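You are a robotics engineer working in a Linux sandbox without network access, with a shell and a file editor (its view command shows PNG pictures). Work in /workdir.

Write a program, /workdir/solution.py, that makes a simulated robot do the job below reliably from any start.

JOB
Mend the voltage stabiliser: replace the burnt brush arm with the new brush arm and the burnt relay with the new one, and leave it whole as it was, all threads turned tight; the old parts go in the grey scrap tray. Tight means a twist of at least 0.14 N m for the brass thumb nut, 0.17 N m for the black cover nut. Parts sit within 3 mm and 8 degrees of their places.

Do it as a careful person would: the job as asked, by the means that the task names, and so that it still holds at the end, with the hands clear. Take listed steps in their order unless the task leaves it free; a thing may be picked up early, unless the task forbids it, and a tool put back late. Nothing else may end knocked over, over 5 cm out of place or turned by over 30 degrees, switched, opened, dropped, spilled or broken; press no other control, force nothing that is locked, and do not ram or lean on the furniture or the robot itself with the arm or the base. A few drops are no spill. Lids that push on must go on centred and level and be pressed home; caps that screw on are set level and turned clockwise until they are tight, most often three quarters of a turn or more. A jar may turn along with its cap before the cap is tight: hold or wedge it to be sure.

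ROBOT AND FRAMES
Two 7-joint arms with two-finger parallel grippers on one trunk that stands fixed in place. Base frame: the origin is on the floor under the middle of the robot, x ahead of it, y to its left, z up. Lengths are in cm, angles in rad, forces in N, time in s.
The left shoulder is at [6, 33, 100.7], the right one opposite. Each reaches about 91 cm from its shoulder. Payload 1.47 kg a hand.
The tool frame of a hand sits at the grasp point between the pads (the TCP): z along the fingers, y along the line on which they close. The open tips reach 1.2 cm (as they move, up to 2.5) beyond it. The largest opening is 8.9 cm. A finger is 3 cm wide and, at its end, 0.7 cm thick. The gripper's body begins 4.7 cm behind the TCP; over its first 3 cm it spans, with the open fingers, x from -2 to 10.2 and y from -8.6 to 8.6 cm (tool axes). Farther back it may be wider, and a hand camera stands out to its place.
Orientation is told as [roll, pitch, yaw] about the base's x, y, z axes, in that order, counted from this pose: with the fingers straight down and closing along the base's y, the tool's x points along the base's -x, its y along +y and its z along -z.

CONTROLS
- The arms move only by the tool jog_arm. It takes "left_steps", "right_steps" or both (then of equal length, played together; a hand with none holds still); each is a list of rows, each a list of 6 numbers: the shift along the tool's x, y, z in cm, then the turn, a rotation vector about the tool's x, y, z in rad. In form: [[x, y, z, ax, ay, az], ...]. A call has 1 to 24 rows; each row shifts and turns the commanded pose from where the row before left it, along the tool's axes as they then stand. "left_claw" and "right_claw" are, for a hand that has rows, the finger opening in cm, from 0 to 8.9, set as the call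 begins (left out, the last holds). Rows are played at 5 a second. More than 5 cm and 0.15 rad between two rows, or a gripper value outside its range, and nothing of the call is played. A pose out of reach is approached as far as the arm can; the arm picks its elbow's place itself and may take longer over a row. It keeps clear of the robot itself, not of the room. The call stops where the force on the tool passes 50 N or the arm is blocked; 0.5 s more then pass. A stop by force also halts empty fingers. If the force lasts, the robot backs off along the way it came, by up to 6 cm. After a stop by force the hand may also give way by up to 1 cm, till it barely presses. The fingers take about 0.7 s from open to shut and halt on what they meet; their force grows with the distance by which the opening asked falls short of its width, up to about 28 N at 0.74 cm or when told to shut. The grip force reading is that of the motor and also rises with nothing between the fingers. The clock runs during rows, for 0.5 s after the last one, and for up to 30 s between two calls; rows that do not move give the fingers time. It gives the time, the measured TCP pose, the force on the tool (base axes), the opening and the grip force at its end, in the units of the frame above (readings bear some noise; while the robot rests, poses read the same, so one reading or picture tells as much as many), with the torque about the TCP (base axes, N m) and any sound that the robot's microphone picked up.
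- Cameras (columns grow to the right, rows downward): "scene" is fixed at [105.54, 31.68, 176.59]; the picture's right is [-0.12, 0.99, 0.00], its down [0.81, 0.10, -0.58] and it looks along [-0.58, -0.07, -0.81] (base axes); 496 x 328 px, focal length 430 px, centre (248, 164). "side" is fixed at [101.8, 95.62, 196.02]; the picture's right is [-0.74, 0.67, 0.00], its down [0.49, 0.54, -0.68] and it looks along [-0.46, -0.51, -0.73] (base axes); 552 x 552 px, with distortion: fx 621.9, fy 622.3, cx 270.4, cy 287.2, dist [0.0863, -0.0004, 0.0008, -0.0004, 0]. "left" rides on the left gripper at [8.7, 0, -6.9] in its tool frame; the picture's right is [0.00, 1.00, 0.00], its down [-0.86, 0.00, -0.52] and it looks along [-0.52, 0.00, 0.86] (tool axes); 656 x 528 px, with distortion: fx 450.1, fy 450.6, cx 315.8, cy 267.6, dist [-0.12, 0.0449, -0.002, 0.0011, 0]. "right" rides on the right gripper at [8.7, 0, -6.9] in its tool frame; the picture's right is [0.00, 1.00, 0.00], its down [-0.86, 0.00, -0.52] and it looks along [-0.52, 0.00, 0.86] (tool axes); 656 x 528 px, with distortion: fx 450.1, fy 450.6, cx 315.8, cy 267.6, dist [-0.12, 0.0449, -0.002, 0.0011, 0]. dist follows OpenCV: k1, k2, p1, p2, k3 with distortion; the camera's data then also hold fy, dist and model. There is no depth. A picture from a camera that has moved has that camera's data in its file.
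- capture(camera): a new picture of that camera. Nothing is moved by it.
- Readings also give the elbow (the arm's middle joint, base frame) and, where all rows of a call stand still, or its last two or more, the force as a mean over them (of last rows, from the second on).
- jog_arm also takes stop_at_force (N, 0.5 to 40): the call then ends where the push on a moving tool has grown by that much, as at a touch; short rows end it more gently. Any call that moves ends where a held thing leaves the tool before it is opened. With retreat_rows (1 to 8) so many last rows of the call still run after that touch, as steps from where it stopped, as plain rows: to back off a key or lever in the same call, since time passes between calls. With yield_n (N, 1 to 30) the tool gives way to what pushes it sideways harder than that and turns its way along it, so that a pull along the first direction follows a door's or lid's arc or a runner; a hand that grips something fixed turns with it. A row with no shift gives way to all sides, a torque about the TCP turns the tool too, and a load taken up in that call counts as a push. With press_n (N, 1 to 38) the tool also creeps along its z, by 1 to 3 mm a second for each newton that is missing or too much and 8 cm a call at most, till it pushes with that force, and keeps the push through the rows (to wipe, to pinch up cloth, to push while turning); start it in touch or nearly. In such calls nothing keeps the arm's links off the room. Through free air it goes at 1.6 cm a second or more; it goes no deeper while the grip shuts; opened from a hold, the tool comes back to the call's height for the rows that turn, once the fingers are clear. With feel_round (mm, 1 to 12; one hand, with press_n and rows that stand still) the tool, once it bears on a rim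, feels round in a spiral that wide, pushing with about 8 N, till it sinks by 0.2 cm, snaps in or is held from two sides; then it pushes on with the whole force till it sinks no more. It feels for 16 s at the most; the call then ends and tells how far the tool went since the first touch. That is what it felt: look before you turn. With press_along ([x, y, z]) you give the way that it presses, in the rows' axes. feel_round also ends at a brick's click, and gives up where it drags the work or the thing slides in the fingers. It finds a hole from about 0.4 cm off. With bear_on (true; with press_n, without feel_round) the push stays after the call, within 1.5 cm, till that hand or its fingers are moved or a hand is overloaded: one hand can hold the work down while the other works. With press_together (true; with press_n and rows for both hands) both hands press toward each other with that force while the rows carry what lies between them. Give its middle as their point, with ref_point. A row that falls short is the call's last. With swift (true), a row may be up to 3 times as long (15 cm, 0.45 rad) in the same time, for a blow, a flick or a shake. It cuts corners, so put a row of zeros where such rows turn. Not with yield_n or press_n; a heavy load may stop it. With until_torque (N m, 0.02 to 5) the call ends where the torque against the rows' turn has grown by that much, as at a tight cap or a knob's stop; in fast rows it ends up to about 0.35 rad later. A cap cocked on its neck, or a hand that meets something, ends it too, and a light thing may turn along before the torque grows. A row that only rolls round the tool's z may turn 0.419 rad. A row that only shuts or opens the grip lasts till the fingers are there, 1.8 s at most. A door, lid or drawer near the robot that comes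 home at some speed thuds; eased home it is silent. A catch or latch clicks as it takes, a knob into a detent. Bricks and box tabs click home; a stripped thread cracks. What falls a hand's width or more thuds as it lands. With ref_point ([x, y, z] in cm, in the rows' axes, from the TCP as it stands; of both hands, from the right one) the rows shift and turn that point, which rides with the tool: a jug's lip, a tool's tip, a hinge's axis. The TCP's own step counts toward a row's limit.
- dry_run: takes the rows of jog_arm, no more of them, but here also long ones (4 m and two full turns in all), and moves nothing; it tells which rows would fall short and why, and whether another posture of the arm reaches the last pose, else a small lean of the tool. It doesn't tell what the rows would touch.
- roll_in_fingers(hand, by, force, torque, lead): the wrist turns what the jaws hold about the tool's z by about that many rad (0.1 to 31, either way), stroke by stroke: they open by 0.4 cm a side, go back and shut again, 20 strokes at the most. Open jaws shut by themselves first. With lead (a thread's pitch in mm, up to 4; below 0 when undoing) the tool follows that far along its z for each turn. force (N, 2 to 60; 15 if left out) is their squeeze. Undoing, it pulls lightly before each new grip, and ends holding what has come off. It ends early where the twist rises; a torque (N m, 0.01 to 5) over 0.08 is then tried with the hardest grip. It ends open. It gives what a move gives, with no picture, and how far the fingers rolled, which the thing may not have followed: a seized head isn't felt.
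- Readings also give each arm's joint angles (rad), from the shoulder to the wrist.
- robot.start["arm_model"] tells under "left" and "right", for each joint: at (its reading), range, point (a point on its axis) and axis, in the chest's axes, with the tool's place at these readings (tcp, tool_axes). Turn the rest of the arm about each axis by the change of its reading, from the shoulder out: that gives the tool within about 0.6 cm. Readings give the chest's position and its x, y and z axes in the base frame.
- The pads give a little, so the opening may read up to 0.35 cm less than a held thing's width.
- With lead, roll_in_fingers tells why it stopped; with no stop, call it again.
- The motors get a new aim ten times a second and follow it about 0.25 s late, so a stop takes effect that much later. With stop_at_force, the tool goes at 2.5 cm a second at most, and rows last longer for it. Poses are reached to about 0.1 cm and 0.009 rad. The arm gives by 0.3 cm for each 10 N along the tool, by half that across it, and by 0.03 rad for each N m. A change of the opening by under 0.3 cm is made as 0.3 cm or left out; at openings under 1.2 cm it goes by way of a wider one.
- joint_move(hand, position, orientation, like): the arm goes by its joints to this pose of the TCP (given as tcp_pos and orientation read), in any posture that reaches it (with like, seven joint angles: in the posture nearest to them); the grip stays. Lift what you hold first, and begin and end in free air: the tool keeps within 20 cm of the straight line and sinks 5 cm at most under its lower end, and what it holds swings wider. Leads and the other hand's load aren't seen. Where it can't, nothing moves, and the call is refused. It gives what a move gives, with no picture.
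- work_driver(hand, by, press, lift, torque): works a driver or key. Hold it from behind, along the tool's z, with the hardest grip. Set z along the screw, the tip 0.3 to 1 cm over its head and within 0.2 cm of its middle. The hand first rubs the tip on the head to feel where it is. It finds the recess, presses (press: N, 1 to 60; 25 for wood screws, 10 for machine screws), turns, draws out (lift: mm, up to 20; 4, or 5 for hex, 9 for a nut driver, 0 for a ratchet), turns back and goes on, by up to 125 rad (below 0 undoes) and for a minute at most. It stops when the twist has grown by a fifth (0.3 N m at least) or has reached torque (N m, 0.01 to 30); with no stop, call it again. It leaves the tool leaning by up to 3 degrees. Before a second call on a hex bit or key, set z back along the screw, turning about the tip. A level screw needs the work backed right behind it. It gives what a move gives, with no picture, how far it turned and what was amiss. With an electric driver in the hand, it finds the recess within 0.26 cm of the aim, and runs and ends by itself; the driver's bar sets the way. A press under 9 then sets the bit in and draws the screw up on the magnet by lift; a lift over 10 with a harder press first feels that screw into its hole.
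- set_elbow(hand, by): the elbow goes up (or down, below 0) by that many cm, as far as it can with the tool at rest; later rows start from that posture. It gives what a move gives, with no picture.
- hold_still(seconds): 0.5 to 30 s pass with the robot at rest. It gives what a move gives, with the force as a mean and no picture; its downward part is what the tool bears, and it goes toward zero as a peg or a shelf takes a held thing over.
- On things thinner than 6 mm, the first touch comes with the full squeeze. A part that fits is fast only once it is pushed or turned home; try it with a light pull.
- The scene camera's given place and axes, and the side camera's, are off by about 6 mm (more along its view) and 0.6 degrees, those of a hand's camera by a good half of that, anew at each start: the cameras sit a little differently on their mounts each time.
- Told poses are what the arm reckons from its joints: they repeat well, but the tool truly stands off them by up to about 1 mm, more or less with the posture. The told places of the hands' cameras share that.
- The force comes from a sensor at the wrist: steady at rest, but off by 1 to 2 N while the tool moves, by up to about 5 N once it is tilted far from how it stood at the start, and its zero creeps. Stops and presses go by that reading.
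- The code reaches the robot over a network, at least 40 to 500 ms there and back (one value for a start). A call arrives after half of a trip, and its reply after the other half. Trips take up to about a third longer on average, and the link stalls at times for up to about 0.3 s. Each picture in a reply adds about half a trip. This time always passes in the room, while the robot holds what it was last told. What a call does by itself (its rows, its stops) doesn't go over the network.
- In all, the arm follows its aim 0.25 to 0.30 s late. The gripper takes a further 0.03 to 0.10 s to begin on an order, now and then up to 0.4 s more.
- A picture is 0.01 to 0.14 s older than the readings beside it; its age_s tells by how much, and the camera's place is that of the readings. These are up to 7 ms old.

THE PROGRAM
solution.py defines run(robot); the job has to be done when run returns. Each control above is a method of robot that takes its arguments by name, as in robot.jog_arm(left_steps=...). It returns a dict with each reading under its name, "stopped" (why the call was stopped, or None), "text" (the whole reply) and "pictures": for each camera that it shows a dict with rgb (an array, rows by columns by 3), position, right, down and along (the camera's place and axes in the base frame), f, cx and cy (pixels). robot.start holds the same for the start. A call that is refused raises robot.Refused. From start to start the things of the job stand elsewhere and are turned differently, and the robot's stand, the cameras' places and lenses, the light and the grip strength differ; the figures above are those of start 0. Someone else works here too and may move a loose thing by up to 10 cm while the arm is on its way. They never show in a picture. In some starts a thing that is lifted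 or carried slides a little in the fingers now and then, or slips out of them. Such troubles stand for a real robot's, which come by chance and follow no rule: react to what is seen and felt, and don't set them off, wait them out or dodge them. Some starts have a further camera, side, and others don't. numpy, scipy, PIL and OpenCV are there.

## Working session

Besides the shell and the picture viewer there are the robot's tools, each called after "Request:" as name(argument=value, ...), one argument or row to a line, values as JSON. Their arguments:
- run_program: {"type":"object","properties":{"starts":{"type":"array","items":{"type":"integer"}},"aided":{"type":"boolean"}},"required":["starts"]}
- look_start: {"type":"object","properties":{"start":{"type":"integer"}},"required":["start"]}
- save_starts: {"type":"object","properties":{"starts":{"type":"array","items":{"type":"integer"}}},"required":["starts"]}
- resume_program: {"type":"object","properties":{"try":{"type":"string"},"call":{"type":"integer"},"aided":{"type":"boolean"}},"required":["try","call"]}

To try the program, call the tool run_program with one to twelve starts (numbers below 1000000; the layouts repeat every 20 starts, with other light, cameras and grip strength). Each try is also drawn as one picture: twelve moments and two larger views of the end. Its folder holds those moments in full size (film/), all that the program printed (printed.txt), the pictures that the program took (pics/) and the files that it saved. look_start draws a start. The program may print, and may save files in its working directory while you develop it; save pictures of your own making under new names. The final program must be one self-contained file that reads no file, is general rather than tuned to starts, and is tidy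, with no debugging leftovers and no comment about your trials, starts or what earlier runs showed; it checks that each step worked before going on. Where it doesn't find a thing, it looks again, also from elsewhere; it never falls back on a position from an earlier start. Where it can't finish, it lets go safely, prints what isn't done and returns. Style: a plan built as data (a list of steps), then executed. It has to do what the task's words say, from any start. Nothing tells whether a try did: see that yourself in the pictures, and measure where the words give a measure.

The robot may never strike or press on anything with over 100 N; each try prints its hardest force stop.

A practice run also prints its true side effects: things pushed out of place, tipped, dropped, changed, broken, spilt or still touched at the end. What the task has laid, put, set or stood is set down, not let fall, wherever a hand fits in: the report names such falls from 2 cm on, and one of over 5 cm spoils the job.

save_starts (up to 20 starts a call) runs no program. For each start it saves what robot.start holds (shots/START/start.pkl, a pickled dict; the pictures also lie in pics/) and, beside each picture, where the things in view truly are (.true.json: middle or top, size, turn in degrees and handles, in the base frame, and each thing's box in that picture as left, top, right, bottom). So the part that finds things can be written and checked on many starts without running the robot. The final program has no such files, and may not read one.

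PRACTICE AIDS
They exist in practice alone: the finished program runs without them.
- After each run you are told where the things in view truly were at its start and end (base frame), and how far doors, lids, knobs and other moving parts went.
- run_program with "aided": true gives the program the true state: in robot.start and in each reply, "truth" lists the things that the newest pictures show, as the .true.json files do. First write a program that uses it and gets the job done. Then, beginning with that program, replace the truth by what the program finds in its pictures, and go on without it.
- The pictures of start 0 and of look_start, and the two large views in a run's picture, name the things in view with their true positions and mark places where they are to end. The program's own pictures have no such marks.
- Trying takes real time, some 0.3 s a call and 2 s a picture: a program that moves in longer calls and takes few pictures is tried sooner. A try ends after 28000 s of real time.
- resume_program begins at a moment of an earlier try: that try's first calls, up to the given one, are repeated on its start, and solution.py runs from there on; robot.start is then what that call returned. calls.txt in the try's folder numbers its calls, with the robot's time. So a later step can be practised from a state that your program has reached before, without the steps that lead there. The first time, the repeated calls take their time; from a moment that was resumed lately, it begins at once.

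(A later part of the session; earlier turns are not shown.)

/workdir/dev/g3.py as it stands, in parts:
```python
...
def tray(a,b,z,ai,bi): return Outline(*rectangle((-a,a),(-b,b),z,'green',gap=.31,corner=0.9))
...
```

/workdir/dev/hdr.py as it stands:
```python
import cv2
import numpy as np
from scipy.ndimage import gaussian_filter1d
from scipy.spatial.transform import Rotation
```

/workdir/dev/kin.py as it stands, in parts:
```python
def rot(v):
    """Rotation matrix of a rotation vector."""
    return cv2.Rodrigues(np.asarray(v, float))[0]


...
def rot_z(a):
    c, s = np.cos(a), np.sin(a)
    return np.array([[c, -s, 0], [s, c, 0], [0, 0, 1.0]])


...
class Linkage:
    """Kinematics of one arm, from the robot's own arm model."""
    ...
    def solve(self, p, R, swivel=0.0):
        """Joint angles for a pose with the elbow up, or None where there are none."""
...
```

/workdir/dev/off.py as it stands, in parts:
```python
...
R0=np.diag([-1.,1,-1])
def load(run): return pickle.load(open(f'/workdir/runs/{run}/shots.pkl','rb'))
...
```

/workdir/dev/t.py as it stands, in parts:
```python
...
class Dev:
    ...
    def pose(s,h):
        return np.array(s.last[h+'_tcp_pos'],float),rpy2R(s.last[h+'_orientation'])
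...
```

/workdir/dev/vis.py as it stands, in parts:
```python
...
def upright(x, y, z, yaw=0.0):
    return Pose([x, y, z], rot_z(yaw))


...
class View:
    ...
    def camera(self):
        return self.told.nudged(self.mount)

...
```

View /workdir/pics/m.png

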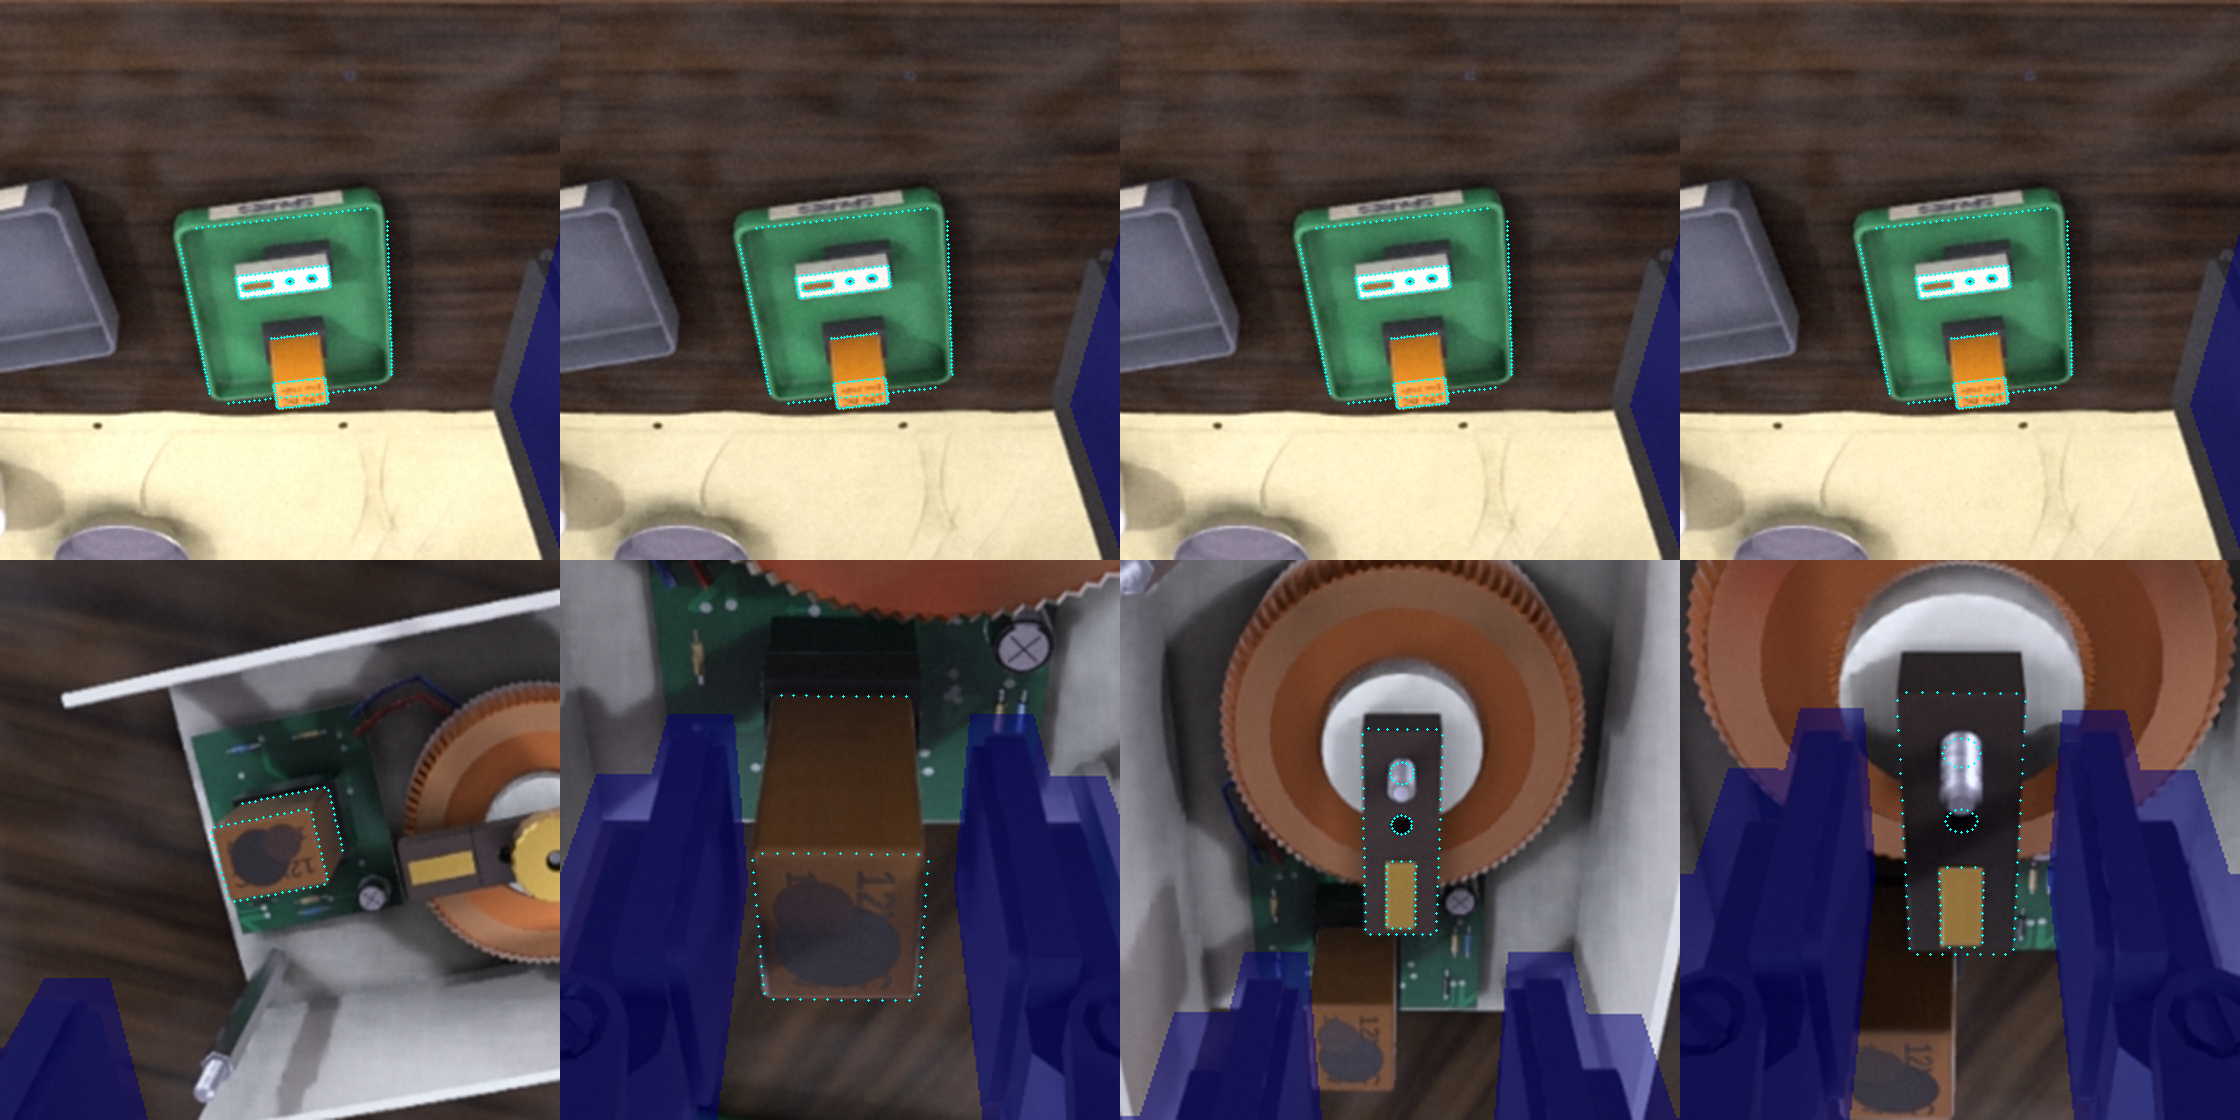

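```bash
cd /workdir/dev; cat > k2.py <<'E'
from off import *
import json
def lean(bearing,tilt,roll):
    return rot_z(bearing)@rot([0,-tilt,0])@R0@rot_z(roll)
for s in range(20):
    st=pickle.load(open(f'/workdir/shots/{s}/start.pkl','rb'))
    d={}
    for f in glob.glob(f'/workdir/shots/{s}/pics/*.true.json'):
        T=json.load(open(f)); T=T if isinstance(T,list) else T['things']
        d.update({t['name']:t for t in T})
    b=d['voltage stabiliser']; box=upright(*b['centre'][:2],76,np.radians(b['yaw']))
    K=Linkage(st['arm_model']['right'],np.array(st['chest position']))
    out=[]
    for az,roll in ((-50,90),(-130,-90)):
        for t in (50,60,70):
            R=lean(box.yaw+np.radians(az)+np.pi,np.radians(t),np.radians(roll))
            if s==0: print(az,t,(box.R.T@R).round(2).T.tolist())
            p=box@[7,-5.85,8.8]-2.5*R[:,2]; q=K.solve(p,R); q2=K.solve(p-10*R[:,2]+[0,0,6],R)
            out.append('--' if q is None else f"{np.min(np.minimum(q-K.limits[:,0],K.limits[:,1]-q)):.1f}{'' if q2 is not None else '!'}")
    print(s,np.round(st['left_tcp_pos']).astype(int),np.round(st['right_tcp_pos']).astype(int),int(b['yaw']),out,list(st['pictures']))
print(K.limits.tolist()); print({k:v for k,v in st['pictures']['left'].items() if k!='rgb'})
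E
python k2.py
```

```text
-50 50 [[-0.77, -0.64, -0.0], [-0.41, 0.49, 0.77], [-0.49, 0.59, -0.64]]
-50 60 [[-0.77, -0.64, -0.0], [-0.32, 0.38, 0.87], [-0.56, 0.66, -0.5]]
-50 70 [[-0.77, -0.64, -0.0], [-0.22, 0.26, 0.94], [-0.6, 0.72, -0.34]]
-130 50 [[0.77, -0.64, -0.0], [-0.41, -0.49, -0.77], [0.49, 0.59, -0.64]]
-130 60 [[0.77, -0.64, -0.0], [-0.32, -0.38, -0.87], [0.56, 0.66, -0.5]]
-130 70 [[0.77, -0.64, -0.0], [-0.22, -0.26, -0.94], [0.6, 0.72, -0.34]]
0 [ 23  69 107] [ 39  -3 106] -65 ['0.2!', '0.7', '0.7', '0.2', '0.4', '0.5'] ['scene', 'right', 'left', 'side']
1 [ 35  46 113] [ 46   0 105] -134 ['--', '--', '--', '--', '--', '--'] ['scene', 'right', 'left', 'side']
2 [ 49  33 105] [ 44 -15 106] -20 ['0.5', '0.6', '0.7', '0.4!', '0.8!', '0.5!'] ['scene', 'right', 'left', 'side']
3 [ 46  47 105] [ 46  -1 110] -104 ['1.4', '1.2', '1.0', '--', '--', '--'] ['scene', 'right', 'left', 'side']
4 [ 43  17 108] [ 38 -11 107] -88 ['0.6!', '0.5', '0.3', '0.4', '0.5', '0.6'] ['scene', 'right', 'left', 'side']
5 [ 45  37 106] [ 39  -4 105] -94 ['0.9', '0.3', '0.2', '0.3!', '--', '--'] ['scene', 'right', 'left', 'side']
6 [ 41  22 108] [ 39  -7 113] -51 ['0.5', '0.8', '0.9', '0.5', '0.8', '0.9'] ['scene', 'right', 'left', 'side']
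7 [ 37  28 114] [ 46  -5 111] -91 ['0.8', '0.8!', '0.5!', '0.5', '0.6', '0.6'] ['scene', 'right', 'left', 'side']
8 [ 37  12 111] [ 35 -17 110] -51 ['0.6', '0.6!', '0.6!', '0.6!', '0.6!', '--'] ['scene', 'right', 'left', 'side']
9 [ 36  29 115] [ 46  -5 113] -90 ['0.8', '0.5', '0.3', '0.5!', '0.5!', '0.5!'] ['scene', 'right', 'left', 'side']
10 [ 37  28 108] [ 50  -1 107] -112 ['1.3', '1.2', '1.0', '--', '--', '--'] ['scene', 'right', 'left', 'side']
11 [ 40  36 105] [ 32  -3 114] -72 ['--', '--', '--', '0.6', '0.7', '0.8'] ['scene', 'right', 'left', 'side']
12 [ 36  37 108] [ 50  -3 105] -93 ['0.9', '0.7', '0.5!', '0.6', '0.6!', '0.6!'] ['scene', 'right', 'left', 'side']
13 [ 35  31 114] [ 46  -5 104] -66 ['0.6!', '0.8', '0.6', '0.5', '0.6', '0.8'] ['scene', 'right', 'left', 'side']
14 [ 36  29 113] [ 32  -3 115] -78 ['1.0', '0.9', '0.1', '0.4', '0.5', '0.6'] ['scene', 'right', 'left', 'side']
15 [ 41  34 108] [ 46   0 111] -95 ['0.9', '0.7', '0.6!', '0.6', '0.7', '0.7!'] ['scene', 'right', 'left', 'side']
16 [ 26  67 114] [ 39  -6 110] -113 ['1.2', '1.1', '1.0', '--', '--', '--'] ['scene', 'right', 'left', 'side']
17 [ 39  25 115] [ 38 -11 112] -141 ['1.3', '1.3', '1.3', '--', '--', '--'] ['scene', 'right', 'left', 'side']
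18 [ 35  43 113] [ 39   0 114] -110 ['1.3', '1.3', '1.3', '--', '--', '--'] ['scene', 'right', 'left', 'side']
19 [ 35  43 112] [ 39   1 111] -82 ['1.3', '1.1', '0.9', '--', '--', '--'] ['scene', 'right', 'left', 'side']
[[-3.05433, 3.05433], [-2.02458, 2.05949], [-3.05433, 3.05433], [-0.05236, 3.15905], [-3.05433, 3.05433], [-1.65806, 3.10669], [-3.05433, 3.05433]]
{'position': array([ 26.77,  43.11, 118.76]), 'right': array([-0.,  1., -0.]), 'down': array([0.857, 0.   , 0.516]), 'along': array([ 0.516,  0.   , -0.857]), 'f': 450.1, 'cx': 315.8, 'cy': 267.6, 'fy': 450.6, 'dist': array([-0.12 ,  0.045, -0.002,  0.001,  0.   ]), 'model': 'radial', 'age_s': 0.045}
```

```bash
mkdir -p /workdir/src; cd /workdir/src
cat > a_head.py <<'E'
"""Mends the voltage stabiliser: a new brush arm and a new relay, the burnt ones in the scrap tray.

The left hand does the work and measures everything by fitting edge models to the pictures of its
camera. The right hand holds the chassis down while the relay is pulled. Lengths are in cm.
"""
from collections import namedtuple

import cv2
import numpy as np
from scipy.ndimage import gaussian_filter1d
from scipy.spatial.transform import Rotation


class Trouble(Exception):
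    """A step did not go as planned."""


# ---------------------------------------------------------------- frames and kinematics

DOWN = np.diag([-1.0, 1.0, -1.0])


def rot(v):
    """The rotation matrix of a rotation vector."""
    return cv2.Rodrigues(np.asarray(v, float))[0]


def rotvec(R):
    return Rotation.from_matrix(R).as_rotvec()


def rot_z(a):
    c, s = np.cos(a), np.sin(a)
    return np.array([[c, -s, 0], [s, c, 0], [0, 0, 1.0]])


def wrap(a, period=2 * np.pi):
    return (a + period / 2) % period - period / 2


def length(v):
    return float(np.linalg.norm(v))


class Pose:
    """A rigid frame: its origin p and its axes R."""

    def __init__(self, p, R=None):
        self.p = np.array(p, float)
        self.R = np.eye(3) if R is None else np.array(R, float)

    def __matmul__(self, other):
        if isinstance(other, Pose):
            return Pose(self @ other.p, self.R @ other.R)
        return np.asarray(other, float) @ self.R.T + self.p

    def inverse(self):
        return Pose(-self.R.T @ self.p, self.R.T)

    def shifted(self, by):
        return Pose(self.p + by, self.R)

    def raised(self, by):
        return self.shifted([0, 0, by])

    def at_height(self, z):
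        return self.raised(z - self.p[2])

    def turned(self, yaw):
        """The frame after a turn about the vertical through its origin."""
        return Pose(self.p, rot_z(yaw) @ self.R)

    def nudged(self, step):
        """The frame after a shift and a turn along its own axes."""
        return Pose(self @ step[:3], self.R @ rot(step[3:]))

    def away(self, other):
        """The level distance to another frame."""
        return length((self.p - other.p)[:2])

    @property
    def yaw(self):
        return np.arctan2(self.R[1, 0], self.R[0, 0])

    @property
    def tilt(self):
        return np.arccos(np.clip(self.R[2, 2], -1, 1))


def upright(x, y, z, yaw=0.0):
    return Pose([x, y, z], rot_z(yaw))


def pointing_down(x, y, z, yaw=0.0):
    """A tool pose with the fingers straight down; its camera looks towards `yaw`."""
    return Pose([x, y, z], rot_z(yaw) @ DOWN)


def leaning(bearing, tilt, roll=0.0):
    """Tool axes with the fingers tilted out of the vertical towards a bearing."""
    return rot_z(bearing) @ rot([0, -tilt, 0]) @ DOWN @ rot_z(roll)


class Linkage:
    """Kinematics of one arm, from the robot's own arm model."""

    def __init__(self, model, chest):
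        self.at = np.array(model["at"])
        self.limits = np.array(model["range"])
        self.points = np.array(model["point"]) + chest
        self.axes = np.array(model["axis"])
        self.axes /= np.linalg.norm(self.axes, axis=1)[:, None]
        self.tcp = np.array(model["tcp"]) + chest
        self.tool = np.array(model["tool_axes"]).T
        self.shoulder = self.points[0]
        self.sign = np.sign(self.axes[0, 2])

    def forward(self, q):
        R, t, points, axes = np.eye(3), np.zeros(3), [], []
        for p, a, d in zip(self.points, self.axes, np.asarray(q) - self.at):
            points.append(R @ p + t)
            axes.append(R @ a)
            step = rot(a * d)
            t = t + R @ (p - step @ p)
            R = R @ step
        return R @ self.tcp + t, R @ self.tool, np.array(points), np.array(axes)

    def bearing(self, p):
        return np.arctan2(p[1] - self.shoulder[1], p[0] - self.shoulder[0])

    def solve(self, pose):
        """Joint angles for a pose with the elbow up, or None where there are none."""
        p, R = pose.p, pose.R
        bearing = self.bearing(p - 24.7 * R[:, 2])
        lean = np.arctan2(R[:, 2] @ rot_z(bearing)[:, 0], -R[2, 2])
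        q = np.array([self.sign * bearing, 0.3, 0, 1.9, 0, 1.1 + lean, 0])
        _, now, _, axes = self.forward(q)
        q[6] = np.arctan2(np.cross(now[:, 0], R[:, 0]) @ axes[6], now[:, 0] @ R[:, 0])
        free = [0, 1, 3, 4, 5, 6]
        for _ in range(40):
            at, now, points, axes = self.forward(q)
            error = np.r_[(p - at) / 30, cv2.Rodrigues(R @ now.T)[0].ravel()]
            if np.abs(error).max() < 5e-4:
                q[6] = wrap(q[6])
                return q
            J = np.c_[np.cross(axes, at - points) / 30, axes][free].T
            q[free] += np.clip(np.linalg.solve(J.T @ J + 1e-4 * np.eye(6), J.T @ error), -0.4, 0.4)
            q[3] = min(q[3], 2.6)
        return None

    def ease(self, pose):
        """How far the joints stay from their limits, and the elbow from straight; below 0: out of reach."""
        q = self.solve(pose)
        if q is None:
            return -1.0
        return min((q - self.limits[:, 0]).min(), (self.limits[:, 1] - q).min(), 2.6 - q[3] + 0.05)
E
cd /workdir/dev; python - <<'E'
import pickle,numpy as np
exec(open('/workdir/src/a_head.py').read())
st=pickle.load(open('/workdir/shots/0/start.pkl','rb'))
K=Linkage(st['arm_model']['left'],np.array(st['chest position']))
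for z in (80,88,94):
  for r in (20,25,30,40,60,66,68,69,70,71,72):
    q=K.solve(pointing_down(6+r,33,z,np.pi)); print(z,r,None if q is None else np.round(q,2))
E
```

```text
80 20 None
80 25 None
80 30 None
80 40 [ 0.    0.08  0.    2.5  -0.    0.56 -0.  ]
80 60 [ 0.    0.63  0.    1.66 -0.    0.85 -0.  ]
80 66 [ 0.    0.84  0.    1.29 -0.    1.01 -0.  ]
80 68 [ 0.    0.93  0.    1.14 -0.    1.08 -0.  ]
80 69 [ 0.    0.98  0.    1.05 -0.    1.12 -0.  ]
80 70 [ 0.    1.04  0.    0.94 -0.    1.16 -0.  ]
80 71 [ 0.    1.11  0.    0.81 -0.    1.22 -0.  ]
80 72 [ 0.    1.22  0.    0.61 -0.    1.31 -0.  ]
88 20 None
88 25 None
88 30 None
88 40 [ 0.   -0.11  0.    2.43 -0.    0.82 -0.  ]
88 60 [ 0.    0.52  0.    1.59 -0.    1.03 -0.  ]
88 66 [ 0.    0.75  0.    1.21 -0.    1.18 -0.  ]
88 68 [ 0.    0.85  0.    1.04 -0.    1.25 -0.  ]
88 69 [ 0.    0.91  0.    0.94 -0.    1.29 -0.  ]
88 70 [ 0.    0.98  0.    0.81 -0.    1.35 -0.  ]
88 71 [ 0.    1.09  0.    0.61 -0.    1.44 -0.  ]
88 72 None
94 20 None
94 25 None
94 30 None
94 40 [ 0.   -0.2   0.    2.34 -0.    1.01 -0.  ]
94 60 [ 0.    0.46  0.    1.5  -0.    1.18 -0.  ]
94 66 [ 0.    0.72  0.    1.09 -0.    1.33 -0.  ]
94 68 [ 0.    0.84  0.    0.88 -0.    1.42 -0.  ]
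94 69 [ 0.    0.93  0.    0.73 -0.    1.48 -0.  ]
94 70 None
94 71 None
94 72 None
```

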